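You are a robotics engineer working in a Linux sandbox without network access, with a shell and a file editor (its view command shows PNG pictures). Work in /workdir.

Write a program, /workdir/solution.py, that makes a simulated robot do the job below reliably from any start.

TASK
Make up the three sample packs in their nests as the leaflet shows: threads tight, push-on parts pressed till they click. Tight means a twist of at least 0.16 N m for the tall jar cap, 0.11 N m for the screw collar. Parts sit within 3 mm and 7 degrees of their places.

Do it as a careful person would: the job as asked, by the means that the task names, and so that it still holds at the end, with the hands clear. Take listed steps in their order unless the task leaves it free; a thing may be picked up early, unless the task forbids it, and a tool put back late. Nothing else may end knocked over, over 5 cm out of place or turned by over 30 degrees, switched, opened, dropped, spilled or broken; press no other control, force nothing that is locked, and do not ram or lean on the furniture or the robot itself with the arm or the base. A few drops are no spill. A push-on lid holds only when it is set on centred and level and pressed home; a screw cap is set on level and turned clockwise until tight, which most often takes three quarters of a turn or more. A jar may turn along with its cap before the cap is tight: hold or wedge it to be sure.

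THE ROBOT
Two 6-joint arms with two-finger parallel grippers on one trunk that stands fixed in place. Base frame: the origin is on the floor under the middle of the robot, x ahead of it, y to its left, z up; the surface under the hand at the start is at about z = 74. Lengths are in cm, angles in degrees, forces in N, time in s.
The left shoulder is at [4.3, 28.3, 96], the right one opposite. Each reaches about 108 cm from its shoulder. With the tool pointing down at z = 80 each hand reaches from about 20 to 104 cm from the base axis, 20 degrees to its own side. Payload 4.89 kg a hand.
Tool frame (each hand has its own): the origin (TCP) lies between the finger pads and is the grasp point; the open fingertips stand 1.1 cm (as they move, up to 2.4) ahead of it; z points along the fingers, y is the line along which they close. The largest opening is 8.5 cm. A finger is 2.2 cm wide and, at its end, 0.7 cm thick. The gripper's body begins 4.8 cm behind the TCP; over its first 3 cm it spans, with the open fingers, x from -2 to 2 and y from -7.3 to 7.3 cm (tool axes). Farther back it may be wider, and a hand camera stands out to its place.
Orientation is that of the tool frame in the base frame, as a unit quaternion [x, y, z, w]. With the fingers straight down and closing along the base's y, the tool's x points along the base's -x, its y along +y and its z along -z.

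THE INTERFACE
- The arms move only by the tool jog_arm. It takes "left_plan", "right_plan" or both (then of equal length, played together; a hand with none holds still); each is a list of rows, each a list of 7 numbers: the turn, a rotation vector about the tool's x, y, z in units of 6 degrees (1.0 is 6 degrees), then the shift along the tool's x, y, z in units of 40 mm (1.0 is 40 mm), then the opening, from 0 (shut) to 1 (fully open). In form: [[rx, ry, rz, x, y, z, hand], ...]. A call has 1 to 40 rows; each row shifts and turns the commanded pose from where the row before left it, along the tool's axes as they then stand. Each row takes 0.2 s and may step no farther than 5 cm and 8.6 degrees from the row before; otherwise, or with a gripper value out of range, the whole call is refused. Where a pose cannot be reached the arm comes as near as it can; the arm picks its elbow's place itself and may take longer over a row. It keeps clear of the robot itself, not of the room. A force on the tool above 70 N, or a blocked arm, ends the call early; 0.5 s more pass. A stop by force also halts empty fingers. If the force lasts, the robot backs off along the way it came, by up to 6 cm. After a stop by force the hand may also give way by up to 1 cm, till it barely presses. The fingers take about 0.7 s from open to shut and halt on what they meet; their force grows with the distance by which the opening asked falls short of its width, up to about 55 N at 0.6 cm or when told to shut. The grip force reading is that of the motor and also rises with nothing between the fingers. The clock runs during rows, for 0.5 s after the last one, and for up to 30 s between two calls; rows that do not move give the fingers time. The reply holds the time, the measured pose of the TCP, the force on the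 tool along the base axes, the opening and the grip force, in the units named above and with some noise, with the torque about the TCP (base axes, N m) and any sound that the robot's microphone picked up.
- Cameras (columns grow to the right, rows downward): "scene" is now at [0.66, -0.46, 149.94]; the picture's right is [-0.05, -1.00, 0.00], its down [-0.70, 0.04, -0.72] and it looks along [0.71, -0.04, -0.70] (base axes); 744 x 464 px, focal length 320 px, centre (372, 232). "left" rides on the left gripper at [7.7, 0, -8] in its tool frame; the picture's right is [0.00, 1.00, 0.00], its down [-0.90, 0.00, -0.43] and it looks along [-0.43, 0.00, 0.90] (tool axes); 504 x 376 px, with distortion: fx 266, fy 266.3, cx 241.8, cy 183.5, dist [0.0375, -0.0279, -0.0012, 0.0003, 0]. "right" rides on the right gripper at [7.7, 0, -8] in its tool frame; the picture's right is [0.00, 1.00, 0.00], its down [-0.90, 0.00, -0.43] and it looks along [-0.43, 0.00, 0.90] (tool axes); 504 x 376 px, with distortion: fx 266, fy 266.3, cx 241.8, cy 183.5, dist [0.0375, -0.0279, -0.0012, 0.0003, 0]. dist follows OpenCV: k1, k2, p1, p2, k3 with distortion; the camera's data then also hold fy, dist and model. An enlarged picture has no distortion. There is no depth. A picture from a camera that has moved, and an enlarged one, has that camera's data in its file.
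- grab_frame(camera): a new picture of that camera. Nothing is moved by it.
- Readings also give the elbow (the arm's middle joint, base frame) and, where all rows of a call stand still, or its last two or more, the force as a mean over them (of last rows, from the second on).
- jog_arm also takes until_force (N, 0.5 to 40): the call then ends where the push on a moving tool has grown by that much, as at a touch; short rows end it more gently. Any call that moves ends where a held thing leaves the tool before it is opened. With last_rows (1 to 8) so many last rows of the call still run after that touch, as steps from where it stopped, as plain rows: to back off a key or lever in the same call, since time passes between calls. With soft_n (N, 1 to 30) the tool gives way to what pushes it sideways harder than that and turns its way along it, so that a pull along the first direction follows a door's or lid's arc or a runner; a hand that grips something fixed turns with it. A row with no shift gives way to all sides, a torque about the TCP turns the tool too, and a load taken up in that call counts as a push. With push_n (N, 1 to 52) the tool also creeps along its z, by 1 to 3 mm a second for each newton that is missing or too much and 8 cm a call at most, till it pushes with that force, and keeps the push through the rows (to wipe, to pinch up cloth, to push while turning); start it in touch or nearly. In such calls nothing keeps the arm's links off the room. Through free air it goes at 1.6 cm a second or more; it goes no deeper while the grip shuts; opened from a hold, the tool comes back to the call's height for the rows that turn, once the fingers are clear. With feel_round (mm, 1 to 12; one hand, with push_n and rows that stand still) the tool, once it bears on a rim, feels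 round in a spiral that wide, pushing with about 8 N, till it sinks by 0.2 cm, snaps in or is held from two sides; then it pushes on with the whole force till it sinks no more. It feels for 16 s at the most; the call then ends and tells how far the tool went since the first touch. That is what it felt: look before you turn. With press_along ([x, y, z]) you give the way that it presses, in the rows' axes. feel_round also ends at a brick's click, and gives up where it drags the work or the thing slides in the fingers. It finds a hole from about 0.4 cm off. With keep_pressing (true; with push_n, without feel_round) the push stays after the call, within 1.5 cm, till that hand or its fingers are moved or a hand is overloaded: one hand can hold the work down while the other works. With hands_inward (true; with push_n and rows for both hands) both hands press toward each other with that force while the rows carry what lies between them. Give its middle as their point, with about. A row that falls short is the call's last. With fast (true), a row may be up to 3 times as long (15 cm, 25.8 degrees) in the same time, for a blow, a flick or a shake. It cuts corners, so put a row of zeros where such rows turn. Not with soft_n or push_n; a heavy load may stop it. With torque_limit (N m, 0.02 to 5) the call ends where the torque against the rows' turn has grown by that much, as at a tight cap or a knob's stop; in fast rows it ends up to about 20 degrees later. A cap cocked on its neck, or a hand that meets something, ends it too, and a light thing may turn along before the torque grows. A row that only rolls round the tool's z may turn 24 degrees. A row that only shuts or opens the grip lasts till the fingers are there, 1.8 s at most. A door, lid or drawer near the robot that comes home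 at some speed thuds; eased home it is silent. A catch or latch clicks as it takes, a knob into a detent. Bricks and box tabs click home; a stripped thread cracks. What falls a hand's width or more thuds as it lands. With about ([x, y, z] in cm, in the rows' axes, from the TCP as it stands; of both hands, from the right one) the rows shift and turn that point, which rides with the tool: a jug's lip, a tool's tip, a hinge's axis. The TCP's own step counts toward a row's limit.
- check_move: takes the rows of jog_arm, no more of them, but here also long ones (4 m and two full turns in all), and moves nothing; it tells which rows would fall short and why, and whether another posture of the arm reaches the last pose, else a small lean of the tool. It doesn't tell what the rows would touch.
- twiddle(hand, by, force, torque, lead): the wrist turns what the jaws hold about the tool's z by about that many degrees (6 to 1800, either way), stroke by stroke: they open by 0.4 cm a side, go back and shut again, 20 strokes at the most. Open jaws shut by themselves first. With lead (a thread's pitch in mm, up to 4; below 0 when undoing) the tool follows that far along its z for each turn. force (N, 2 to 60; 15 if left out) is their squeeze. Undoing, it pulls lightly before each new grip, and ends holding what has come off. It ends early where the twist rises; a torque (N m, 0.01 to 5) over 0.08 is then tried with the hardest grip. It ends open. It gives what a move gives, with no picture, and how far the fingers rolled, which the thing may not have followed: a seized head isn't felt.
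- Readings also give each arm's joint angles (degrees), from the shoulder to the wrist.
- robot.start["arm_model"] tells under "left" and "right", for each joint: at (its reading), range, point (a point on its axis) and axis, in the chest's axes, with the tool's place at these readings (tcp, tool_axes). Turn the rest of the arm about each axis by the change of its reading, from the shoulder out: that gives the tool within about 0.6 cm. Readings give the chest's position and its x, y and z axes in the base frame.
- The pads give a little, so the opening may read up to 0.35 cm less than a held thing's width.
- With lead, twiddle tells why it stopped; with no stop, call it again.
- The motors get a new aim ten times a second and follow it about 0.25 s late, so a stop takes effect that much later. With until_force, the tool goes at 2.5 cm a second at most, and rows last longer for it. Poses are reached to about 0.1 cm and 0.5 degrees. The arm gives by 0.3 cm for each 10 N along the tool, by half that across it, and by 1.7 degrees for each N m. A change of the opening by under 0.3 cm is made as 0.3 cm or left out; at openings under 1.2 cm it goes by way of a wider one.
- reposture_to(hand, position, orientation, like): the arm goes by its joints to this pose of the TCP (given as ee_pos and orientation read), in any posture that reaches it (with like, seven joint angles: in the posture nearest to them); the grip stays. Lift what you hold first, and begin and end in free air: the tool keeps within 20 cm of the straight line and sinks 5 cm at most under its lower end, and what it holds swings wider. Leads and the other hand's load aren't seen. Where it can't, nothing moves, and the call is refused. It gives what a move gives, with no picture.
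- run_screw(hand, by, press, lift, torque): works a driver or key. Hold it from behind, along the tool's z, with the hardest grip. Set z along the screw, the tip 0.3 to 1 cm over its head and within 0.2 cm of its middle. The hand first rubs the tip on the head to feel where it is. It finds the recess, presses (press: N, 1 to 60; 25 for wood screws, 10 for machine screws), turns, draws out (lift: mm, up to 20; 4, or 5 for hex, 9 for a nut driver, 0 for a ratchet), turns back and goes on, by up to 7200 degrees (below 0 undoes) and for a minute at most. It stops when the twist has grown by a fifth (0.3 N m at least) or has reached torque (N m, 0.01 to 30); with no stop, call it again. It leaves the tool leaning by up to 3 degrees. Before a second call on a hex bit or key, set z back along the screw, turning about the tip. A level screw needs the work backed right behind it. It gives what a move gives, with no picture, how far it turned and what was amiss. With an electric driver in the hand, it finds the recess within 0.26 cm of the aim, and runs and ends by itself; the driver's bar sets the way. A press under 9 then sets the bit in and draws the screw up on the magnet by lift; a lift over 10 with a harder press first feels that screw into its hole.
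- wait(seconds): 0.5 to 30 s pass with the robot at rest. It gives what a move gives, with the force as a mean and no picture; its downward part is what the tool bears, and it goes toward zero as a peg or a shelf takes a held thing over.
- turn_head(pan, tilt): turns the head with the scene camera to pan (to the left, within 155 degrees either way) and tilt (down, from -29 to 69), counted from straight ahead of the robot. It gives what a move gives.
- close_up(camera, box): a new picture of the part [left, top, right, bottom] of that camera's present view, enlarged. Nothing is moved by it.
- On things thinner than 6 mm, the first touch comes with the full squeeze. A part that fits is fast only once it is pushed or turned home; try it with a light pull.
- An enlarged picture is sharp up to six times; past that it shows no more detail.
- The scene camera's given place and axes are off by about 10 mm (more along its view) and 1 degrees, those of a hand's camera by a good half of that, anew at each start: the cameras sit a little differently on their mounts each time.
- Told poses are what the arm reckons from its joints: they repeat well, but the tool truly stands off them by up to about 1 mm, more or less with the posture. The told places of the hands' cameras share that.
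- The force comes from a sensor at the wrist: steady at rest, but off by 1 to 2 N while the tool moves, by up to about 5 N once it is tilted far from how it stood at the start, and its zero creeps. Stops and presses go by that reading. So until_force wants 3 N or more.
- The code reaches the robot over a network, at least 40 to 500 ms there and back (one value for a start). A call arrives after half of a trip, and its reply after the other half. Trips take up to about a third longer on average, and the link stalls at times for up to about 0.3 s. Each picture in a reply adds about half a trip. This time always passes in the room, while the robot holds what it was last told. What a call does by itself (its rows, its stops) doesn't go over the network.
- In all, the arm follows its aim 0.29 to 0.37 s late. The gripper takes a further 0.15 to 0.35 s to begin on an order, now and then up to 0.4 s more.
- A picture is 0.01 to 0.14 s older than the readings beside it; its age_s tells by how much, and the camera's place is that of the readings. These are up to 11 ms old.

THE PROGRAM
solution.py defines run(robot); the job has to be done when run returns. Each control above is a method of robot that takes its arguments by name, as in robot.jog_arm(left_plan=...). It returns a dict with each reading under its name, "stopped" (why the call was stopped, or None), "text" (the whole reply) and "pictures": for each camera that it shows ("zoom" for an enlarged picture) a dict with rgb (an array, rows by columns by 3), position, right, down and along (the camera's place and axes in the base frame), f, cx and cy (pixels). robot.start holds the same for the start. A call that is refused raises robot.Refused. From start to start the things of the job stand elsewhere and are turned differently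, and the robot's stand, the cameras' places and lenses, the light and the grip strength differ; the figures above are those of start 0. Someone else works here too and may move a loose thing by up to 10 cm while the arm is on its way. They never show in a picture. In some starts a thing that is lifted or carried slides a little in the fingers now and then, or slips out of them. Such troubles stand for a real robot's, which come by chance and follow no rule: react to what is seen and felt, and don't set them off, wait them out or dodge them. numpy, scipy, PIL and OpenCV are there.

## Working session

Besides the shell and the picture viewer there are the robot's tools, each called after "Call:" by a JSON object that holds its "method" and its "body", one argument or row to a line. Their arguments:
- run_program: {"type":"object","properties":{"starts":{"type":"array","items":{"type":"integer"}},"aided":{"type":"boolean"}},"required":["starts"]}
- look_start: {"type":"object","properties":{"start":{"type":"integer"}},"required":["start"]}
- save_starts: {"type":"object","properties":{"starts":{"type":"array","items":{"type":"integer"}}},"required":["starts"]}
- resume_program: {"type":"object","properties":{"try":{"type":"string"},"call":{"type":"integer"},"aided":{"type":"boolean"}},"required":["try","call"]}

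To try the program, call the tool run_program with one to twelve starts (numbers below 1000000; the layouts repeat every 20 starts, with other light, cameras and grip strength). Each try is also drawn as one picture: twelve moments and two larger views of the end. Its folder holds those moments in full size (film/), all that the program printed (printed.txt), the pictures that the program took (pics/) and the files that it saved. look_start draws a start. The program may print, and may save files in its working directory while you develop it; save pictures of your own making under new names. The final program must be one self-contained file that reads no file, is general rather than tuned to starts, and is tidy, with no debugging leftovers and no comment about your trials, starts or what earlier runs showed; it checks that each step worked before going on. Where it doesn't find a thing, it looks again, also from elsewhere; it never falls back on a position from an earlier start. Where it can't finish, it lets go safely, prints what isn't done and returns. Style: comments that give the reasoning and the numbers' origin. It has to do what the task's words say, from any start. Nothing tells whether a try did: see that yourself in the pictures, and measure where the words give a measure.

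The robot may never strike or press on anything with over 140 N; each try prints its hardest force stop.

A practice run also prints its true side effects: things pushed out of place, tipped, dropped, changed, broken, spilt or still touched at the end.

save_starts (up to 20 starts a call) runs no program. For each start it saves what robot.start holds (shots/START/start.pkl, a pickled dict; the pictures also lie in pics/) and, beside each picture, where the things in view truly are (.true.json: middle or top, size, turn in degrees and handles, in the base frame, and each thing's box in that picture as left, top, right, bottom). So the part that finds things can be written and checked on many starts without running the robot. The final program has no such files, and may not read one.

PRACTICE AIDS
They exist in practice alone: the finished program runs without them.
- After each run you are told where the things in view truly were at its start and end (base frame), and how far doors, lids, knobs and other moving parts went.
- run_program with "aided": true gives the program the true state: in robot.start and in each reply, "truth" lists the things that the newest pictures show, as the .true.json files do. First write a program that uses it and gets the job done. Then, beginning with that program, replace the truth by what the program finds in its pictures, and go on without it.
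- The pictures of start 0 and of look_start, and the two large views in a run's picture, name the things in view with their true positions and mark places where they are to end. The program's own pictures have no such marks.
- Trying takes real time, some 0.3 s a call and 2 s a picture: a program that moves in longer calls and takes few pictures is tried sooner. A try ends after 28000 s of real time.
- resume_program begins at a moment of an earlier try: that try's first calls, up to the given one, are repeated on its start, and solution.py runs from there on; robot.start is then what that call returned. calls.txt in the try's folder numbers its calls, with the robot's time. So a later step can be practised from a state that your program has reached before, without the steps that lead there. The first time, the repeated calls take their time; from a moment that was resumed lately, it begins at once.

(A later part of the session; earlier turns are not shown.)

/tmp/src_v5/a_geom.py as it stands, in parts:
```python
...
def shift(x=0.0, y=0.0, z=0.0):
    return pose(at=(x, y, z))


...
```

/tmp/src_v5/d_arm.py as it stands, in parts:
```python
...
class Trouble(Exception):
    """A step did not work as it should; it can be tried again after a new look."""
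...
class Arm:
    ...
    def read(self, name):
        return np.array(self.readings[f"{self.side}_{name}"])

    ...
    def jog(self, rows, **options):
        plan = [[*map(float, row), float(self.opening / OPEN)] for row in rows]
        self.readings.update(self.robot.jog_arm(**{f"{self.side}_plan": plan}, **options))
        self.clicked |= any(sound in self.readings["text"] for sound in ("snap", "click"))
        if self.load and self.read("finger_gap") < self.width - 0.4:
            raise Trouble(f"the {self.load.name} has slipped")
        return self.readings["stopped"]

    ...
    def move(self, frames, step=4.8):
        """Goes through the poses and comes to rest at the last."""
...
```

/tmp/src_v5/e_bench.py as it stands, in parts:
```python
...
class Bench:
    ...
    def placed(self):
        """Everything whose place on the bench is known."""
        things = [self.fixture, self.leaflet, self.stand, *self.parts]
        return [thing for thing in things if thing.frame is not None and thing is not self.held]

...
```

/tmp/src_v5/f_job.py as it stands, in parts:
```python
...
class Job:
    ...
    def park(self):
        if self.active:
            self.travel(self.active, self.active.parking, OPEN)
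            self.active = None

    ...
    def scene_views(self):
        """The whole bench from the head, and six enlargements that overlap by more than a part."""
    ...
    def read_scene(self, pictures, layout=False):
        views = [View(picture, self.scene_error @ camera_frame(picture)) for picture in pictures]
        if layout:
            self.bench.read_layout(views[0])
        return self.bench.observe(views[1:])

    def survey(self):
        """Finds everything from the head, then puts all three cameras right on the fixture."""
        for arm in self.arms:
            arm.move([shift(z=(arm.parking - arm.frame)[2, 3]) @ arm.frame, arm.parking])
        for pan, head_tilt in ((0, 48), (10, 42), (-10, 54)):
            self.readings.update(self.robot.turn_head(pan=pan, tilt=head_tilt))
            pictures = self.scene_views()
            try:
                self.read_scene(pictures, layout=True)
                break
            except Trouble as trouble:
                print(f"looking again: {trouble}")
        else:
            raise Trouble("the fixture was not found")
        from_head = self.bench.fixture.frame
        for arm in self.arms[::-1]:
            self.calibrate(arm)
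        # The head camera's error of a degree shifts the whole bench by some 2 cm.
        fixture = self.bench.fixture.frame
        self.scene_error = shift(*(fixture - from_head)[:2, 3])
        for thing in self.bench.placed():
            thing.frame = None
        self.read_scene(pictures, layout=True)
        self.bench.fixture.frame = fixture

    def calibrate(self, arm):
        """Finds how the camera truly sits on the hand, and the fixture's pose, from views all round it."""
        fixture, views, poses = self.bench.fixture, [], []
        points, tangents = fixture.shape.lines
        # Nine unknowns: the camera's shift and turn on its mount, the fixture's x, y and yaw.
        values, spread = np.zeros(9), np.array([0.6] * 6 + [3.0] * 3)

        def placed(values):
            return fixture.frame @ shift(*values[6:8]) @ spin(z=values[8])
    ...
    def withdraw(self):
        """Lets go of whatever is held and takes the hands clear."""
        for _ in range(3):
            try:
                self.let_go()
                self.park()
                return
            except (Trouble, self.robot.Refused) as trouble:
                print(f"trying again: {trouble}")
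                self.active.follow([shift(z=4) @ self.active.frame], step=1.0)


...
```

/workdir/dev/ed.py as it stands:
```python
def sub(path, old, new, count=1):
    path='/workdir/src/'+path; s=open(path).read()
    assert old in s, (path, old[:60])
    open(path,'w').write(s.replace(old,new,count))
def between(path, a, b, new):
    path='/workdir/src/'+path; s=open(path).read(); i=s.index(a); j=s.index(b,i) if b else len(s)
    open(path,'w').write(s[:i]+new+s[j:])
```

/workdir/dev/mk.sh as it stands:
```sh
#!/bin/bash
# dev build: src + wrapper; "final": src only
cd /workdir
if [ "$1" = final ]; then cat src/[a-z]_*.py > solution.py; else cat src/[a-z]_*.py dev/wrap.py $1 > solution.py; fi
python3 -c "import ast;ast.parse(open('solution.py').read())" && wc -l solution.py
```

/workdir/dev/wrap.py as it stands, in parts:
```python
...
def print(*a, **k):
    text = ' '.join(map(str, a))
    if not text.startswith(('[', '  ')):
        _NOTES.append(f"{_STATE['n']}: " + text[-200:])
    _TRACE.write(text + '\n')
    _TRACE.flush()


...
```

View /workdir/runs/032_start105/film.png

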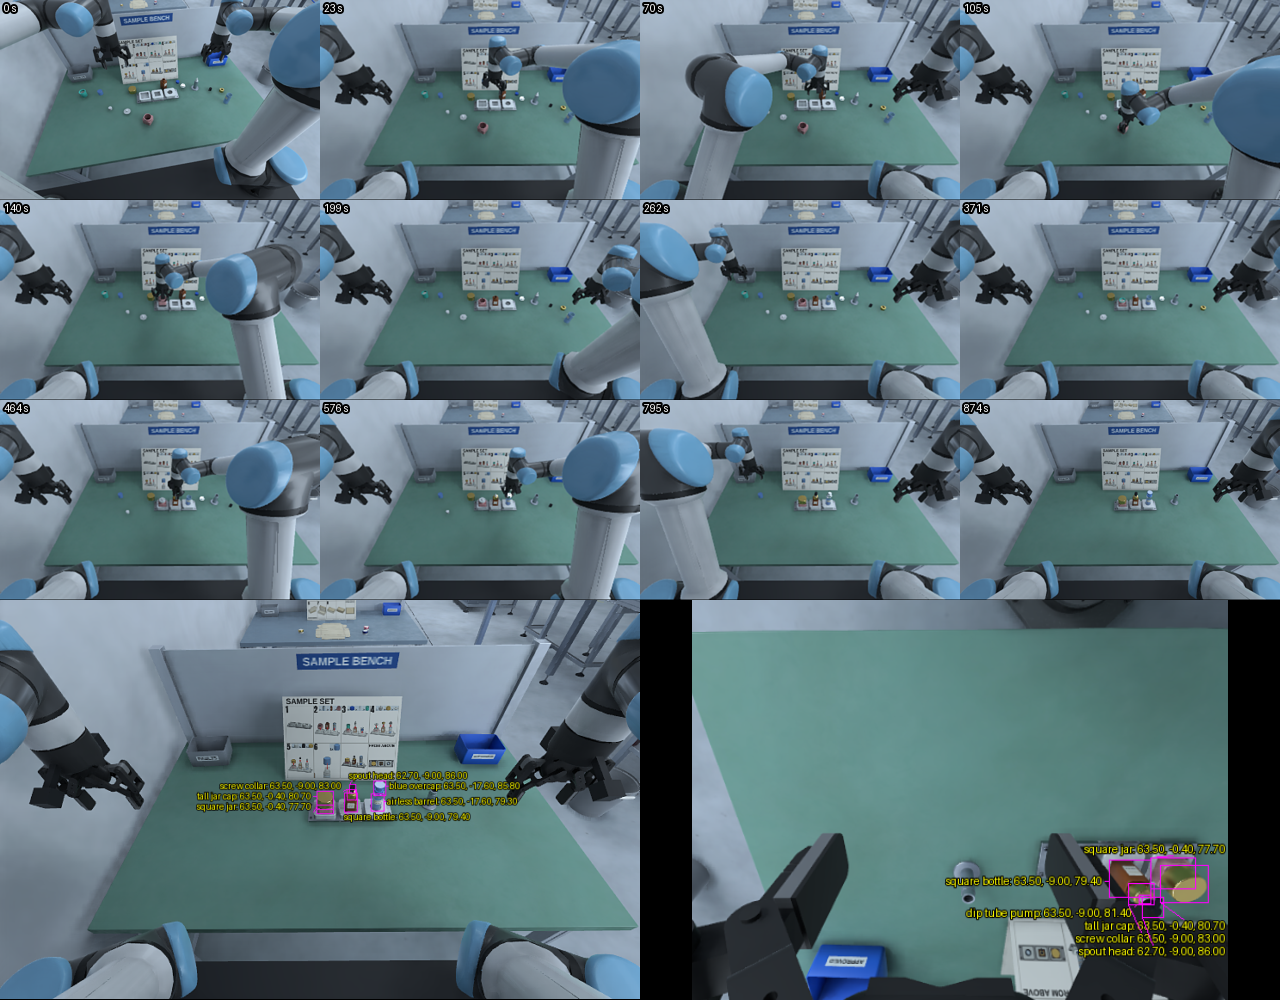

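Call:
{"method": "run_program", "body": {
  "starts": [112,113,114,115,116,117,118,119,1234,5677,90213,424242]
}}

```text
start 112: the program ran to its end; ended at 790 s after 388 calls; force stops 0; side effects: none; picture: runs/033_start112/film.png
truly, at the start (base frame, cm): square jar middle [48.3, 21.8, 76.3], turned 14.0 degrees; refill pod middle [70.9, 19.3, 76.2], turned -34.0 degrees; sealing disc middle [74.0, 7.0, 75.0], turned 177.0 degrees; square bottle middle [57.8, -39.2, 78.0], turned -100.0 degrees; dip tube pump middle [75.6, -28.0, 79.2], turned -119.0 degrees; airless barrel middle [51.6, -27.5, 77.9], turned 84.0 degrees; follower piston middle [45.0, -30.2, 74.8], turned -137.0 degrees; tall jar cap middle [77.7, 30.3, 75.5], turned 36.0 degrees; screw collar middle [68.0, -23.4, 74.9], turned -42.0 degrees; spout head middle [43.1, -9.1, 75.0], turned -156.0 degrees; airless pump middle [54.9, -13.4, 75.8], turned 37.0 degrees; airless actuator middle [51.7, 13.5, 74.8], turned 123.0 degrees; blue overcap middle [60.2, 43.6, 75.5], turned -21.0 degrees; dip tube stand middle [75.6, -28.0, 77.6], turned -119.0 degrees
truly, at the end (base frame, cm): square jar middle [63.5, 9.6, 77.7], turned -92.0 degrees; refill pod middle [63.5, 9.6, 78.2], turned -49.0 degrees; sealing disc middle [63.5, 9.6, 80.8], turned 176.0 degrees; square bottle middle [63.5, 1.0, 79.4], turned -92.0 degrees; dip tube pump middle [63.5, 1.0, 81.4], turned -92.0 degrees; airless barrel middle [63.5, -7.6, 79.3], turned -90.0 degrees; tall jar cap middle [63.5, 9.6, 80.7], turned -168.0 degrees; screw collar middle [63.5, 1.0, 83.0], turned -3.0 degrees; spout head middle [62.7, 1.0, 86.0], turned -89.0 degrees; airless pump middle [63.5, -7.6,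 84.1], turned 40.0 degrees; airless actuator middle [63.5, -7.6, 85.9], turned 106.0 degrees; blue overcap middle [63.5, -7.6, 85.8], turned -66.0 degrees
trying again: the airless pump is not where it was
all three packs are made up

start 113: the program ran to its end; ended at 725 s after 400 calls; force stops 0; side effects: none; picture: runs/033_start113/film.png
truly, at the start (base frame, cm): square jar middle [68.1, 4.8, 76.3], turned -2.0 degrees; refill pod middle [83.8, 24.2, 76.2], turned -125.0 degrees; sealing disc middle [65.5, 27.8, 75.0], turned 164.0 degrees; square bottle middle [99.7, -38.4, 78.0], turned -97.0 degrees; dip tube pump middle [75.4, -21.5, 79.2], turned -96.0 degrees; airless barrel middle [70.7, -40.5, 77.9], turned -89.0 degrees; follower piston middle [85.7, -35.3, 74.8], turned 19.0 degrees; tall jar cap middle [61.4, 41.9, 75.5], turned -159.0 degrees; screw collar middle [68.2, -8.7, 74.9], turned -177.0 degrees; spout head middle [87.4, -11.3, 75.0], turned -172.0 degrees; airless pump middle [68.3, -28.9, 75.8], turned 91.0 degrees; airless actuator middle [58.2, 17.5, 74.8], turned -29.0 degrees; blue overcap middle [75.9, 33.0, 75.5], turned 153.0 degrees; dip tube stand middle [75.4, -21.5, 77.6], turned -96.0 degrees
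truly, at the end (base frame, cm): square jar middle [78.5, 9.6, 77.7], turned -92.0 degrees; refill pod middle [78.5, 9.6, 78.2], turned -140.0 degrees; sealing disc middle [78.5, 9.6, 80.7], turned 147.0 degrees; square bottle middle [78.5, 1.0, 79.4], turned -92.0 degrees; airless barrel middle [78.5, -7.6, 79.3], turned -90.0 degrees; tall jar cap middle [78.5, 9.6, 80.7], turned -4.0 degrees; screw collar middle [78.5, 1.0, 83.0], turned -158.0 degrees; spout head middle [77.7, 1.0, 86.0], turned -89.0 degrees; airless pump middle [78.5, -7.6, 84.1], turned 107.0 degrees; airless actuator middle [78.5, -7.6, 85.9], turned -44.0 degrees; blue overcap middle [78.5, -7.6, 85.8], turned 122.0 degrees
all three packs are made up

start 114: the program ran to its end; ended at 865 s after 404 calls; force stops 0; side effects: none; picture: runs/033_start114/film.png
truly, at the start (base frame, cm): square jar middle [47.1, -2.4, 76.3], turned -100.0 degrees; refill pod middle [69.6, 25.6, 76.2], turned -18.0 degrees; sealing disc middle [49.4, 18.6, 75.0], turned 39.0 degrees; square bottle middle [71.8, -11.4, 78.0], turned 82.0 degrees; dip tube pump middle [76.4, -39.9, 79.2], turned -55.0 degrees; airless barrel middle [53.3, -20.8, 77.9], turned 59.0 degrees; follower piston middle [49.8, -11.6, 74.8], turned -99.0 degrees; tall jar cap middle [61.9, 21.1, 75.5], turned 179.0 degrees; screw collar middle [88.7, -44.3, 74.9], turned -88.0 degrees; spout head middle [64.5, -27.9, 75.0], turned 155.0 degrees; airless pump middle [59.0, -31.8, 75.8], turned -2.0 degrees; airless actuator middle [52.9, 5.2, 74.8], turned 67.0 degrees; blue overcap middle [87.3, 27.0, 75.5], turned 23.0 degrees; dip tube stand middle [76.4, -39.9, 77.6], turned -55.0 degrees; leaflet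 middle [93.2, -11.9, 87.3], turned -94.0 degrees
truly, at the end (base frame, cm): square jar middle [63.5, -0.4, 77.7], turned -92.0 degrees; refill pod middle [63.5, -0.4, 78.2], turned -47.0 degrees; sealing disc middle [63.5, -0.4, 80.7], turned 21.0 degrees; square bottle middle [63.5, -9.0, 79.4], turned -92.0 degrees; dip tube pump middle [63.5, -9.0, 81.4], turned -27.0 degrees; airless barrel middle [63.5, -17.6, 79.3], turned -90.0 degrees; tall jar cap middle [63.5, -0.4, 80.7], turned -26.0 degrees; screw collar middle [63.5, -9.0, 83.0], turned -52.0 degrees; spout head middle [62.6, -9.0, 86.0], turned -90.0 degrees; airless pump middle [63.5, -17.6, 84.1], turned 15.0 degrees; airless actuator middle [63.5, -17.6, 85.9], turned 52.0 degrees; blue overcap middle [63.5, -17.6, 85.8], turned -7.0 degrees
trying again: the fingers did not shut on the airless pump
all three packs are made up

start 115: the program ran to its end; ended at 830 s after 409 calls; force stops 0; side effects: none; picture: runs/033_start115/film.png
truly, at the start (base frame, cm): square jar middle [75.8, 25.1, 76.3], turned 48.0 degrees; refill pod middle [86.0, 37.7, 76.2], turned -176.0 degrees; sealing disc middle [57.5, 6.8, 75.0], turned 28.0 degrees; square bottle middle [76.1, -32.8, 78.0], turned 119.0 degrees; dip tube pump middle [82.2, -42.6, 79.2], turned -96.0 degrees; airless barrel middle [53.2, -44.6, 77.9], turned 115.0 degrees; follower piston middle [94.4, -41.7, 74.8], turned 78.0 degrees; tall jar cap middle [59.0, 19.8, 75.5], turned -78.0 degrees; screw collar middle [70.7, -48.3, 74.9], turned -13.0 degrees; spout head middle [49.1, -20.7, 75.0], turned -9.0 degrees; airless pump middle [66.9, -40.3, 75.8], turned -155.0 degrees; airless actuator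 middle [75.1, 13.6, 74.8], turned 100.0 degrees; blue overcap middle [63.4, -0.3, 75.5], turned 134.0 degrees; dip tube stand middle [82.2, -42.6, 77.6], turned -96.0 degrees
truly, at the end (base frame, cm): square jar middle [73.5, -0.4, 77.7], turned -91.0 degrees; sealing disc middle [73.5, -0.4, 80.8], turned 27.0 degrees; square bottle middle [73.5, -9.0, 79.4], turned -92.0 degrees; airless barrel middle [73.5, -17.6, 79.3], turned -92.0 degrees; follower piston middle [73.6, -17.6, 76.6], turned 95.0 degrees; tall jar cap middle [73.5, -0.4, 80.7], turned 96.0 degrees; screw collar middle [73.5, -9.0, 83.0], turned 24.0 degrees; spout head middle [72.7, -9.0, 86.0], turned -90.0 degrees; airless pump middle [73.5, -17.6, 84.1], turned -139.0 degrees; airless actuator middle [73.5, -17.6, 85.9], turned 74.0 degrees; blue overcap middle [73.5, -17.6, 85.8], turned 120.0 degrees
all three packs are made up

start 116: the program ran to its end; ended at 792 s after 428 calls; force stops 0; side effects: none; picture: runs/033_start116/film.png
truly, at the start (base frame, cm): square jar middle [63.1, -3.9, 76.3], turned 18.0 degrees; refill pod middle [90.9, 19.8, 76.2], turned 122.0 degrees; sealing disc middle [55.5, 17.3, 75.0], turned -51.0 degrees; square bottle middle [66.5, -42.9, 78.0], turned 96.0 degrees; dip tube pump middle [79.9, -23.6, 79.2], turned -106.0 degrees; airless barrel middle [84.0, -8.6, 77.9], turned 163.0 degrees; follower piston middle [80.0, -30.6, 74.8], turned -59.0 degrees; tall jar cap middle [64.8, 29.9, 75.5], turned -176.0 degrees; screw collar middle [63.5, -27.0, 74.9], turned 174.0 degrees; spout head middle [60.0, -11.4, 75.0], turned -162.0 degrees; airless pump middle [62.8, -17.1, 75.8], turned 164.0 degrees; airless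 actuator middle [97.0, 35.8, 74.8], turned 97.0 degrees; blue overcap middle [76.9, 21.4, 75.5], turned -27.0 degrees; dip tube stand middle [79.9, -23.6, 77.6], turned -106.0 degrees
truly, at the end (base frame, cm): square jar middle [73.5, 9.6, 77.7], turned -92.0 degrees; refill pod middle [73.5, 9.6, 78.2], turned 121.0 degrees; sealing disc middle [73.5, 9.6, 80.8], turned -68.0 degrees; square bottle middle [73.5, 1.0, 79.4], turned -91.0 degrees; dip tube pump middle [73.5, 1.0, 81.4], turned -89.0 degrees; airless barrel middle [73.5, -7.6, 79.3], turned -87.0 degrees; follower piston middle [73.6, -7.6, 76.6], turned -34.0 degrees; tall jar cap middle [73.5, 9.6, 80.7], turned -2.0 degrees; screw collar middle [73.5, 1.0, 83.0], turned -167.0 degrees; spout head middle [72.7, 1.0, 86.0], turned -89.0 degrees; airless pump middle [73.5, -7.6, 84.1], turned 179.0 degrees; airless actuator middle [73.5, -7.6, 85.9], turned 67.0 degrees; blue overcap middle [73.5, -7.6, 85.8], turned -57.0 degrees
all three packs are made up

start 117: the program ran to its end; ended at 720 s after 391 calls; force stops 0; side effects: none; picture: runs/033_start117/film.png
truly, at the start (base frame, cm): square jar middle [56.1, 35.8, 76.3], turned 42.0 degrees; refill pod middle [78.1, -5.1, 76.2], turned -91.0 degrees; sealing disc middle [77.6, 24.8, 75.0], turned -73.0 degrees; square bottle middle [47.9, -10.7, 78.0], turned -67.0 degrees; dip tube pump middle [65.4, -33.4, 79.2], turned -121.0 degrees; airless barrel middle [55.5, -50.9, 77.9], turned 31.0 degrees; follower piston middle [57.6, -32.6, 74.8], turned 122.0 degrees; tall jar cap middle [67.2, 22.2, 75.5], turned 157.0 degrees; screw collar middle [60.6, -14.9, 74.9], turned 179.0 degrees; spout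 head middle [77.8, -14.0, 75.0], turned -86.0 degrees; airless pump middle [87.2, -35.6, 75.8], turned 44.0 degrees; airless actuator middle [43.7, 14.3, 74.8], turned -80.0 degrees; blue overcap middle [84.1, 32.3, 75.5], turned 157.0 degrees; dip tube stand middle [65.4, -33.4, 77.6], turned -121.0 degrees
truly, at the end (base frame, cm): square jar middle [68.5, 9.6, 77.7], turned -92.0 degrees; refill pod middle [68.5, 9.5, 78.2], turned -78.0 degrees; sealing disc middle [68.5, 9.5, 80.8], turned -91.0 degrees; square bottle middle [68.5, 1.0, 79.4], turned -92.0 degrees; dip tube pump middle [68.5, 1.0, 81.4], turned -92.0 degrees; airless barrel middle [68.5, -7.6, 79.3], turned -90.0 degrees; tall jar cap middle [68.5, 9.6, 80.7], turned -32.0 degrees; screw collar middle [68.5, 1.0, 83.0], turned -160.0 degrees; spout head middle [67.6, 1.0, 86.0], turned -89.0 degrees; airless pump middle [68.5, -7.6, 84.1], turned 60.0 degrees; blue overcap middle [68.5, -7.6, 85.8], turned 127.0 degrees
trying again: the square jar is not where it was
all three packs are made up

start 118: the program ran to its end; ended at 726 s after 396 calls; force stops 0; side effects: none; picture: runs/033_start118/film.png
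truly, at the start (base frame, cm): square jar middle [59.2, 31.4, 76.3], turned 128.0 degrees; refill pod middle [83.9, 3.3, 76.2], turned 152.0 degrees; sealing disc middle [80.2, 27.6, 75.0], turned 136.0 degrees; square bottle middle [48.4, -18.1, 78.0], turned 124.0 degrees; dip tube pump middle [75.1, -25.9, 79.2], turned -116.0 degrees; airless barrel middle [84.5, -7.6, 77.9], turned 63.0 degrees; follower piston middle [61.1, -24.8, 74.8], turned 66.0 degrees; tall jar cap middle [56.9, 14.5, 75.5], turned 12.0 degrees; screw collar middle [86.5, -46.1, 74.9], turned -143.0 degrees; spout head middle [62.2, -33.4, 75.0], turned 165.0 degrees; airless pump middle [93.2, -30.0, 75.8], turned 162.0 degrees; airless actuator middle [87.1, 14.6, 74.8], turned 163.0 degrees; blue overcap middle [87.9, 25.1, 75.5], turned -79.0 degrees; dip tube stand middle [75.1, -25.9, 77.6], turned -116.0 degrees
truly, at the end (base frame, cm): square jar middle [73.5, 4.6, 77.7], turned -92.0 degrees; refill pod middle [73.5, 4.6, 78.2], turned 153.0 degrees; sealing disc middle [73.5, 4.6, 80.8], turned 124.0 degrees; square bottle middle [73.5, -4.0, 79.4], turned -91.0 degrees; airless barrel middle [73.5, -12.6, 79.3], turned -89.0 degrees; tall jar cap middle [73.5, 4.6, 80.7], turned -177.0 degrees; screw collar middle [73.5, -4.0, 83.0], turned -106.0 degrees; spout head middle [72.7, -4.0, 86.0], turned -90.0 degrees; airless pump middle [73.5, -12.6, 84.1], turned 178.0 degrees; airless actuator middle [73.5, -12.6, 85.9], turned 133.0 degrees; blue overcap middle [73.5, -12.6, 85.8], turned -109.0 degrees
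all three packs are made up

start 119: the program ran to its end; ended at 846 s after 390 calls; force stops 0; side effects: none; picture: runs/033_start119/film.png
truly, at the start (base frame, cm): square jar middle [80.8, 7.1, 76.3], turned -132.0 degrees; refill pod middle [55.1, 43.3, 76.2], turned -115.0 degrees; sealing disc middle [81.7, 50.0, 75.0], turned -75.0 degrees; square bottle middle [72.2, -47.1, 78.0], turned 99.0 degrees; dip tube pump middle [73.4, -20.9, 79.2], turned -53.0 degrees; airless barrel middle [88.7, -34.7, 77.9], turned 150.0 degrees; follower piston middle [77.0, -28.5, 74.8], turned -117.0 degrees; tall jar cap middle [90.4, 31.1, 75.5], turned -160.0 degrees; screw collar middle [82.2, -20.4, 74.9], turned -67.0 degrees; spout head middle [61.8, -24.2, 75.0], turned 94.0 degrees; airless pump middle [58.0, -43.6, 75.8], turned -126.0 degrees; airless actuator middle [77.0, 41.7, 74.8], turned 53.0 degrees; blue overcap middle [70.7, 26.8, 75.5], turned 53.0 degrees; dip tube stand middle [73.4, -20.9, 77.6], turned -53.0 degrees; approved bin middle [98.2, -53.0, 77.7], turned -92.0 degrees
truly, at the end (base frame, cm): square jar middle [68.5, 9.6, 77.7], turned -92.0 degrees; refill pod middle [68.5, 9.6, 78.2], turned -144.0 degrees; sealing disc middle [68.5, 9.6, 80.8], turned -105.0 degrees; square bottle middle [68.5, 1.0, 79.4], turned -92.0 degrees; dip tube pump middle [68.5, 1.0, 81.4], turned -41.0 degrees; airless barrel middle [68.5, -7.6, 79.3], turned -88.0 degrees; follower piston middle [68.5, -7.6, 76.6], turned -104.0 degrees; tall jar cap middle [68.5, 9.6, 80.7], turned -2.0 degrees; screw collar middle [68.5, 1.0, 83.0], turned -44.0 degrees; spout head middle [67.6, 1.0, 86.0], turned -90.0 degrees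; airless pump middle [68.5, -7.6, 84.1], turned -96.0 degrees; airless actuator middle [68.5, -7.6, 85.9], turned 24.0 degrees; blue overcap middle [68.5, -7.6, 85.8], turned 23.0 degrees
all three packs are made up

start 1234: the program ran to its end; ended at 765 s after 410 calls; force stops 0; side effects: none; picture: runs/033_start1234/film.png
truly, at the start (base frame, cm): square jar middle [47.1, -2.4, 76.3], turned -100.0 degrees; refill pod middle [69.6, 25.6, 76.2], turned -18.0 degrees; sealing disc middle [49.4, 18.6, 75.0], turned 39.0 degrees; square bottle middle [71.8, -11.4, 78.0], turned 82.0 degrees; dip tube pump middle [76.4, -39.9, 79.2], turned -55.0 degrees; airless barrel middle [53.3, -20.8, 77.9], turned 59.0 degrees; follower piston middle [49.8, -11.6, 74.8], turned -99.0 degrees; tall jar cap middle [61.9, 21.1, 75.5], turned 179.0 degrees; screw collar middle [88.7, -44.3, 74.9], turned -88.0 degrees; spout head middle [64.5, -27.9, 75.0], turned 155.0 degrees; airless pump middle [59.0, -31.8, 75.8], turned -2.0 degrees; airless actuator middle [52.9, 5.2, 74.8], turned 67.0 degrees; blue overcap middle [87.3, 27.0, 75.5], turned 23.0 degrees; faults bin middle [94.0, 46.0, 77.7], turned -87.0 degrees; dip tube stand middle [76.4, -39.9, 77.6], turned -55.0 degrees
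truly, at the end (base frame, cm): square jar middle [63.5, -0.4, 77.7], turned -92.0 degrees; refill pod middle [63.5, -0.4, 78.2], turned -48.0 degrees; square bottle middle [63.5, -9.0, 79.4], turned -92.0 degrees; dip tube pump middle [63.5, -9.0, 81.4], turned -32.0 degrees; airless barrel middle [63.5, -17.6, 79.3], turned -93.0 degrees; tall jar cap middle [63.5, -0.4, 80.7], turned -26.0 degrees; screw collar middle [63.5, -9.0, 83.0], turned -51.0 degrees; spout head middle [62.7, -9.0, 86.0], turned -90.0 degrees; airless pump middle [63.5, -17.6, 84.1], turned 9.0 degrees; blue overcap middle [63.5, -17.6, 85.8], turned -12.0 degrees
all three packs are made up

start 5677: the program ran to its end; ended at 699 s after 381 calls; force stops 0; side effects: none; picture: runs/033_start5677/film.png
truly, at the start (base frame, cm): square jar middle [56.1, 35.8, 76.3], turned 42.0 degrees; refill pod middle [78.1, -5.1, 76.2], turned -91.0 degrees; sealing disc middle [77.6, 24.8, 75.0], turned -73.0 degrees; square bottle middle [47.9, -10.7, 78.0], turned -67.0 degrees; dip tube pump middle [65.4, -33.4, 79.2], turned -121.0 degrees; airless barrel middle [55.5, -50.9, 77.9], turned 31.0 degrees; follower piston middle [57.6, -32.6, 74.8], turned 122.0 degrees; tall jar cap middle [67.2, 22.2, 75.5], turned 157.0 degrees; screw collar middle [60.6, -14.9, 74.9], turned 179.0 degrees; spout head middle [77.8, -14.0, 75.0], turned -86.0 degrees; airless pump middle [87.2, -35.6, 75.8], turned 44.0 degrees; airless actuator middle [43.7, 14.3, 74.8], turned -80.0 degrees; blue overcap middle [84.1, 32.3, 75.5], turned 157.0 degrees; dip tube stand middle [65.4, -33.4, 77.6], turned -121.0 degrees
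truly, at the end (base frame, cm): square jar middle [68.5, 9.6, 77.7], turned -92.0 degrees; refill pod middle [68.5, 9.6, 78.2], turned -78.0 degrees; sealing disc middle [68.5, 9.6, 80.8], turned -91.0 degrees; square bottle middle [68.5, 1.0, 79.4], turned -92.0 degrees; dip tube pump middle [68.5, 1.0, 81.4], turned -93.0 degrees; airless barrel middle [68.5, -7.6, 79.3], turned -91.0 degrees; tall jar cap middle [68.5, 9.6, 80.7], turned -31.0 degrees; screw collar middle [68.5, 1.0, 83.0], turned -159.0 degrees; spout head middle [67.6, 1.0, 86.0], turned -89.0 degrees; airless pump middle [68.5, -7.6, 84.1], turned 59.0 degrees; airless actuator middle [68.5, -7.6, 85.9], turned -94.0 degrees; blue overcap middle [68.5, -7.6, 85.8], turned 127.0 degrees
all three packs are made up

start 90213: the program ran to its end; ended at 815 s after 396 calls; force stops 0; side effects: none; picture: runs/033_start90213/film.png
truly, at the start (base frame, cm): square jar middle [68.1, 4.8, 76.3], turned -2.0 degrees; refill pod middle [83.8, 24.2, 76.2], turned -125.0 degrees; sealing disc middle [65.5, 27.8, 75.0], turned 164.0 degrees; square bottle middle [99.7, -38.4, 78.0], turned -97.0 degrees; dip tube pump middle [75.4, -21.4, 79.2], turned -96.0 degrees; airless barrel middle [70.7, -40.5, 77.9], turned -89.0 degrees; follower piston middle [85.7, -35.2, 74.8], turned 19.0 degrees; tall jar cap middle [61.4, 41.9, 75.5], turned -159.0 degrees; screw collar middle [68.2, -8.7, 74.9], turned -177.0 degrees; spout head middle [87.4, -11.3, 75.0], turned -172.0 degrees; airless pump middle [68.3, -28.9, 75.8], turned 91.0 degrees; airless actuator middle [58.2, 17.5, 74.8], turned -29.0 degrees; blue overcap middle [75.9, 33.0, 75.5], turned 153.0 degrees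; dip tube stand middle [75.4, -21.4, 77.6], turned -96.0 degrees
truly, at the end (base frame, cm): square jar middle [78.5, 9.6, 77.7], turned -92.0 degrees; refill pod middle [78.5, 9.6, 78.2], turned -140.0 degrees; sealing disc middle [78.6, 9.6, 80.7], turned 149.0 degrees; square bottle middle [78.5, 1.0, 79.4], turned -92.0 degrees; dip tube pump middle [78.5, 1.0, 81.4], turned -86.0 degrees; airless barrel middle [78.5, -7.6, 79.3], turned -91.0 degrees; tall jar cap middle [78.5, 9.6, 80.7], turned 0.0 degrees; screw collar middle [78.5, 1.0, 83.0], turned -158.0 degrees; spout head middle [77.7, 1.0, 86.0], turned -90.0 degrees; airless pump middle [78.5, -7.6, 84.1], turned 106.0 degrees; airless actuator middle [78.5, -7.6, 85.9], turned -44.0 degrees; blue overcap middle [78.5, -7.6, 85.8], turned 122.0 degrees
all three packs are made up

start 424242: the program ran to its end; ended at 762 s after 408 calls; force stops 0; side effects: none; picture: runs/033_start424242/film.png
truly, at the start (base frame, cm): square jar middle [52.3, 42.1, 76.3], turned -100.0 degrees; refill pod middle [83.6, 45.2, 76.2], turned 175.0 degrees; sealing disc middle [63.1, 16.7, 75.0], turned 114.0 degrees; square bottle middle [70.5, -15.5, 78.0], turned 174.0 degrees; dip tube pump middle [81.9, -22.9, 79.2], turned -85.0 degrees; airless barrel middle [74.2, -41.8, 77.9], turned -127.0 degrees; follower piston middle [52.2, -5.7, 74.8], turned -21.0 degrees; tall jar cap middle [71.0, 45.7, 75.5], turned 64.0 degrees; screw collar middle [69.8, -35.0, 74.9], turned -115.0 degrees; spout head middle [61.2, -4.5, 75.0], turned 18.0 degrees; airless pump middle [86.2, -33.5, 75.8], turned -3.0 degrees; airless actuator middle [65.8, 32.6, 74.8], turned 79.0 degrees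; blue overcap middle [80.8, 57.2, 75.5], turned -36.0 degrees; dip tube stand middle [81.9, -22.9, 77.6], turned -85.0 degrees
truly, at the end (base frame, cm): square jar middle [73.5, 14.6, 77.7], turned -91.0 degrees; refill pod middle [73.5, 14.6, 78.2], turned 158.0 degrees; sealing disc middle [73.5, 14.6, 80.8], turned 114.0 degrees; square bottle middle [73.5, 6.0, 79.4], turned -91.0 degrees; airless barrel middle [73.5, -2.6, 79.3], turned -89.0 degrees; tall jar cap middle [73.5, 14.6, 80.7], turned -140.0 degrees; screw collar middle [73.5, 6.0, 83.0], turned -80.0 degrees; spout head middle [72.7, 6.0, 86.0], turned -89.0 degrees; airless pump middle [73.5, -2.6, 84.1], turned 13.0 degrees; airless actuator middle [73.5, -2.6, 85.9], turned 49.0 degrees; blue overcap middle [73.5, -2.6, 85.8], turned -81.0 degrees
all three packs are made up
```

```bash
cd /workdir; ls runs/033_start114 | head; ls runs/033_start114/pics | wc -l; ls runs/033_start114/pics | sed -n '1,8p'; python3 - <<'EOF'
import glob,cv2,numpy as np,re
def sheet(run,lo,hi,out):
    fs=[f for f in sorted(glob.glob(f'/workdir/runs/{run}/pics/*zoom*.*g')) ]
    fs=[f for f in fs if lo<=int(re.findall(r'/(\d+)_',f)[-1])<=hi]
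    ims=[]
    for f in fs:
        im=cv2.resize(cv2.imread(f),(200,150),interpolation=cv2.INTER_AREA)[::-1,::-1].copy()
        cv2.putText(im,re.findall(r'/(\d+)_',f)[-1],(3,14),0,0.5,(0,255,255),1); ims.append(im)
    while len(ims)%8: ims.append(0*ims[0])
    cv2.imwrite(out,np.vstack([np.hstack(ims[i:i+8]) for i in range(0,len(ims),8)]))
    print(len(fs))
sheet('033_start114',215,290,'/tmp/a.png')
EOF
```

```text
calls.txt
film
film.png
pics
printed.txt
solution.py
176
000_left.json
000_left.png
000_right.json
000_right.png
000_scene.json
000_scene.png
005_scene.json
005_scene.png
5
```

View /tmp/a.png

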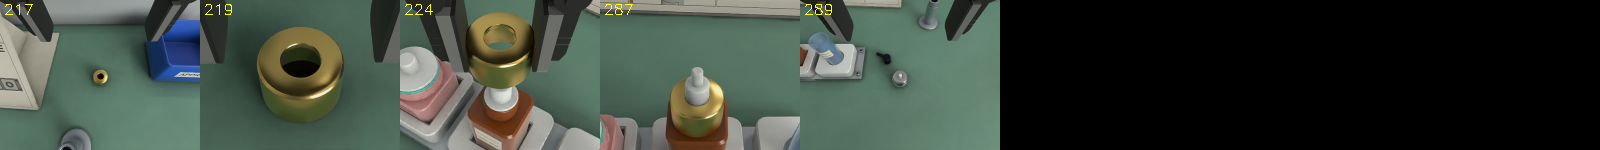

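```bash
cd /workdir; cat > dev/pics.py <<'EOF'
"""pics.py RUN lo hi [RUN lo hi]: zoom pictures of a plain run -> /tmp/a.png"""
import glob,cv2,numpy as np,re,sys
ims=[]; a=sys.argv[1:]
for run,lo,hi in zip(a[::3],a[1::3],a[2::3]):
    for f in sorted(glob.glob(f'/workdir/runs/{run}/pics/*zoom*.*g')):
        n=re.findall(r'/(\d+)_',f)[-1]
        if int(lo)<=int(n)<=int(hi):
            im=cv2.resize(cv2.imread(f),(240,180),interpolation=cv2.INTER_AREA)[::-1,::-1].copy()
            cv2.putText(im,run[-3:]+':'+n,(3,14),0,0.5,(0,255,255),1); ims.append(im)
while len(ims)%6: ims.append(0*ims[0])
cv2.imwrite('/tmp/a.png',np.vstack([np.hstack(ims[i:i+6]) for i in range(0,len(ims),6)]))
EOF
python3 dev/pics.py 033_start114 289 315 033_start116 50 125
```

```text
(no output)
```

View /tmp/a.png

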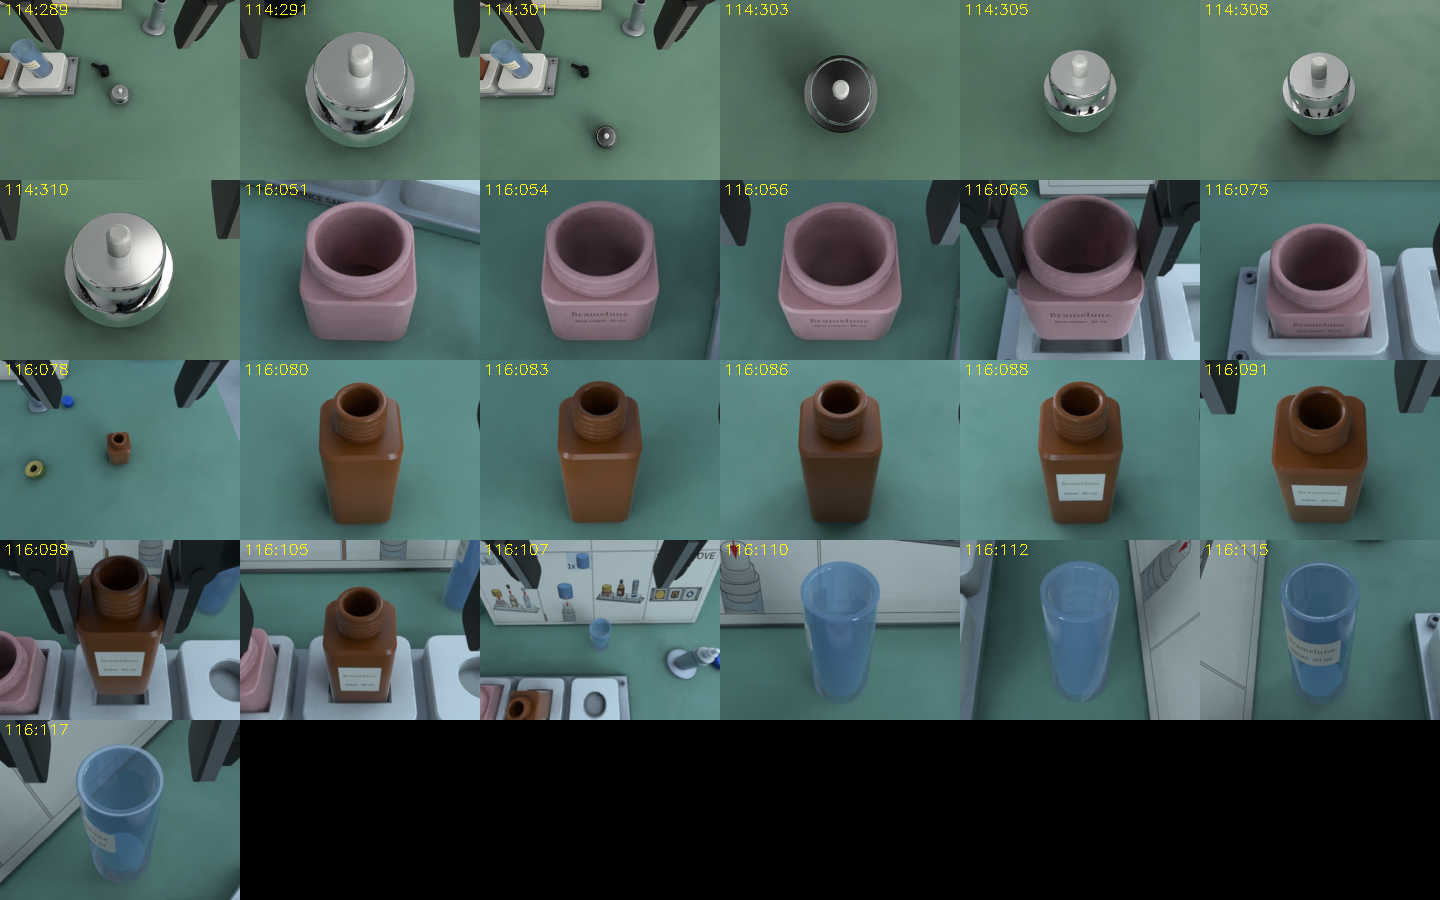

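```bash
cd /workdir; cat > /tmp/e.py <<'EOF'
exec(open('/workdir/dev/ed.py').read())
between('f_job.py', '''    def survey(self):''', '''    def calibrate(self, arm):''', '''    def survey(self):
        """Takes the hands out of the head's view and reads the bench, if need be with the head turned otherwise."""
        for arm in self.arms:
            arm.move([shift(z=(arm.parking - arm.frame)[2, 3]) @ arm.frame, arm.parking])
        for pan, head_tilt in ((0, 48), (10, 42), (-10, 54)):
            try:
                self.park()
                self.readings.update(self.robot.turn_head(pan=pan, tilt=head_tilt))
                self.read_bench()
                return
            except Trouble as trouble:
                print(f"looking again: {trouble}")
        raise Trouble("the fixture was not found")

    def read_bench(self):
        """Finds everything from the head, then puts all three cameras right on the fixture."""
        pictures = self.scene_views()
        self.read_scene(pictures, layout=True)
        from_head = self.bench.fixture.frame
        for arm in self.arms[::-1]:
            self.calibrate(arm)
        # The head camera's error of a degree shifts the whole bench by some 2 cm.
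        fixture = self.bench.fixture.frame
        self.scene_error = shift(*(fixture - from_head)[:2, 3])
        for thing in self.bench.placed():
            thing.frame = None
        self.read_scene(pictures, layout=True)
        self.bench.fixture.frame = fixture

''')
sub('f_job.py', '''            except Trouble as trouble:
                print(f"trying again: {trouble}")
                troubles''', '''            except (Trouble, self.robot.Refused) as trouble:
                print(f"trying again: {trouble}")
                troubles''')
EOF
python3 /tmp/e.py; cat > dev/faults.py <<'EOF'

# ---- dev: the second calibration fails once; one call is refused while a part is carried
_cal0, _lineup0, _F = Job.calibrate, Job.line_up, dict(cal=0, line=0)


def _cal(self, arm):
    _cal0(self, arm)
    _F['cal'] += 1
    if _F['cal'] == 2:
        raise Trouble("forced calibration fault")


def _lineup(self, arm, goal):
    _F['line'] += 1
    if _F['line'] == 4:
        arm.jog([[0, 0, 0, 9, 0, 0]])
    return _lineup0(self, arm, goal)


Job.calibrate, Job.line_up = _cal, _lineup
EOF
dev/mk.sh dev/faults.py; grep -n "paint(self.mat" -B3 -A3 src/e_bench.py
```

```text
2079 solution.py
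82-        pixels = view.project(np.dstack([rows * self.CELL, columns * self.CELL + self.CORNER[1], 0 * rows + TABLE]))
83-        mat = np.uint8(view.pick(view.showing(("mat",)), pixels))
84-        count, patches, stats, _ = cv2.connectedComponentsWithStats(mat)
85:        paint(self.mat, np.argwhere(patches == 1 + stats[1:, cv2.CC_STAT_AREA].argmax())[:, ::-1], 1)
86-        # What hides the mat's rear part over more than a part's width is a bin (7.5 cm high),
87-        # unless it is the leaflet.
88-        other = self.mat & ~mat & (rows * self.CELL > self.fixture.frame[0, 3])
```

Call:
{"method": "run_program", "body": {
  "starts": [73,76],
  "aided": true
}}

```text
start 73: the program ran to its end; ended at 890 s after 477 calls; force stops 0; side effects: none; picture: runs/034_start73/film.png
truly, at the start (base frame, cm): square jar middle [68.1, 4.8, 76.3], turned -2.0 degrees; refill pod middle [83.8, 24.2, 76.2], turned -125.0 degrees; sealing disc middle [65.5, 27.8, 75.0], turned 164.0 degrees; square bottle middle [99.7, -38.4, 78.0], turned -97.0 degrees; dip tube pump middle [75.4, -21.5, 79.2], turned -96.0 degrees; airless barrel middle [70.7, -40.5, 77.9], turned -89.0 degrees; follower piston middle [85.7, -35.3, 74.8], turned 19.0 degrees; tall jar cap middle [61.4, 41.9, 75.5], turned -159.0 degrees; screw collar middle [68.2, -8.7, 74.9], turned -177.0 degrees; spout head middle [87.4, -11.3, 75.0], turned -172.0 degrees; airless pump middle [68.3, -28.9, 75.8], turned 91.0 degrees; airless actuator middle [58.2, 17.5, 74.8], turned -29.0 degrees; blue overcap middle [75.9, 33.0, 75.5], turned 153.0 degrees; dip tube stand middle [75.4, -21.5, 77.6], turned -96.0 degrees
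truly, at the end (base frame, cm): square jar middle [78.5, 9.6, 77.7], turned -92.0 degrees; refill pod middle [78.5, 9.6, 78.2], turned -125.0 degrees; sealing disc middle [78.5, 9.6, 80.7], turned 149.0 degrees; square bottle middle [78.5, 1.0, 79.4], turned -92.0 degrees; dip tube pump middle [78.5, 1.0, 81.4], turned -84.0 degrees; airless barrel middle [78.5, -7.7, 79.3], turned -90.0 degrees; tall jar cap middle [78.5, 9.6, 80.7], turned -3.0 degrees; screw collar middle [78.5, 1.0, 83.0], turned -159.0 degrees; spout head middle [77.7, 1.0, 86.0], turned -89.0 degrees; airless pump middle [78.5, -7.7, 84.1], turned 107.0 degrees; airless actuator middle [78.5, -7.7, 85.9], turned -43.0 degrees; blue overcap middle [78.5, -7.7, 85.8], turned 123.0 degrees
35: looking again: forced calibration fault
164: trying again: row 1 steps farther than a row can; nothing moved
477: all three packs are made up

start 76: the program ran to its end; ended at 890 s after 484 calls; force stops 0; side effects: none; picture: runs/034_start76/film.png
truly, at the start (base frame, cm): square jar middle [63.1, -3.9, 76.3], turned 18.0 degrees; refill pod middle [90.9, 19.8, 76.2], turned 122.0 degrees; sealing disc middle [55.5, 17.3, 75.0], turned -51.0 degrees; square bottle middle [66.5, -42.9, 78.0], turned 96.0 degrees; dip tube pump middle [79.9, -23.6, 79.2], turned -106.0 degrees; airless barrel middle [84.0, -8.6, 77.9], turned 163.0 degrees; follower piston middle [80.0, -30.6, 74.8], turned -59.0 degrees; tall jar cap middle [64.8, 29.9, 75.5], turned -176.0 degrees; screw collar middle [63.5, -27.0, 74.9], turned 174.0 degrees; spout head middle [60.0, -11.4, 75.0], turned -162.0 degrees; airless pump middle [62.8, -17.1, 75.8], turned 164.0 degrees; airless actuator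 middle [97.0, 35.8, 74.8], turned 97.0 degrees; blue overcap middle [76.9, 21.4, 75.5], turned -27.0 degrees; dip tube stand middle [79.9, -23.6, 77.6], turned -106.0 degrees
truly, at the end (base frame, cm): square jar middle [73.5, 9.6, 77.7], turned -92.0 degrees; refill pod middle [73.5, 9.6, 78.2], turned 105.0 degrees; sealing disc middle [73.4, 9.6, 80.7], turned -67.0 degrees; square bottle middle [73.5, 1.0, 79.4], turned -92.0 degrees; dip tube pump middle [73.5, 1.0, 81.4], turned -96.0 degrees; airless barrel middle [73.5, -7.6, 79.3], turned -91.0 degrees; follower piston middle [73.6, -7.6, 76.6], turned -37.0 degrees; tall jar cap middle [73.5, 9.6, 80.7], turned -2.0 degrees; screw collar middle [73.5, 1.0, 83.0], turned -164.0 degrees; spout head middle [72.7, 1.0, 86.0], turned -90.0 degrees; airless pump middle [73.5, -7.6, 84.1], turned 179.0 degrees; airless actuator middle [73.5, -7.6, 85.9], turned 69.0 degrees; blue overcap middle [73.5, -7.6, 85.8], turned -57.0 degrees
35: looking again: forced calibration fault
160: trying again: the refill pod is not where it was
186: trying again: row 1 steps farther than a row can; nothing moved
484: all three packs are made up
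```

```bash
cd /workdir; dev/mk.sh final; rm -rf /tmp/src_v6; cp -r src /tmp/src_v6; cp solution.py /tmp/final_v6.py; grep -nic "open(\|pickle\|truth\|_DROP\|trace" solution.py; grep -ni "trial\|earlier\|start [0-9]\|run [0-9]" solution.py; awk '{ if (length>m) m=length } END {print m}' solution.py; md5sum solution.py
```

```text
1896 solution.py
0
729:    # Trial poses first, so that the fit does not settle on a neighbouring edge.
732:        trials = six + share * scatter * spread
733:        turns = Rotation.from_rotvec(trials[:, 3:], degrees=True).as_matrix().transpose(0, 2, 1)
734:        worth = -0.004 * ((trials / spread) ** 2).sum(1)
736:            pixels = view.project(apply(pivot, apply(inverse(pivot), points) @ turns + trials[:, None, :3]))
740:        six = trials[worth.argmax()]
120
a3b20e99ae3e4ab15553f78777b9ed7e  solution.py
```

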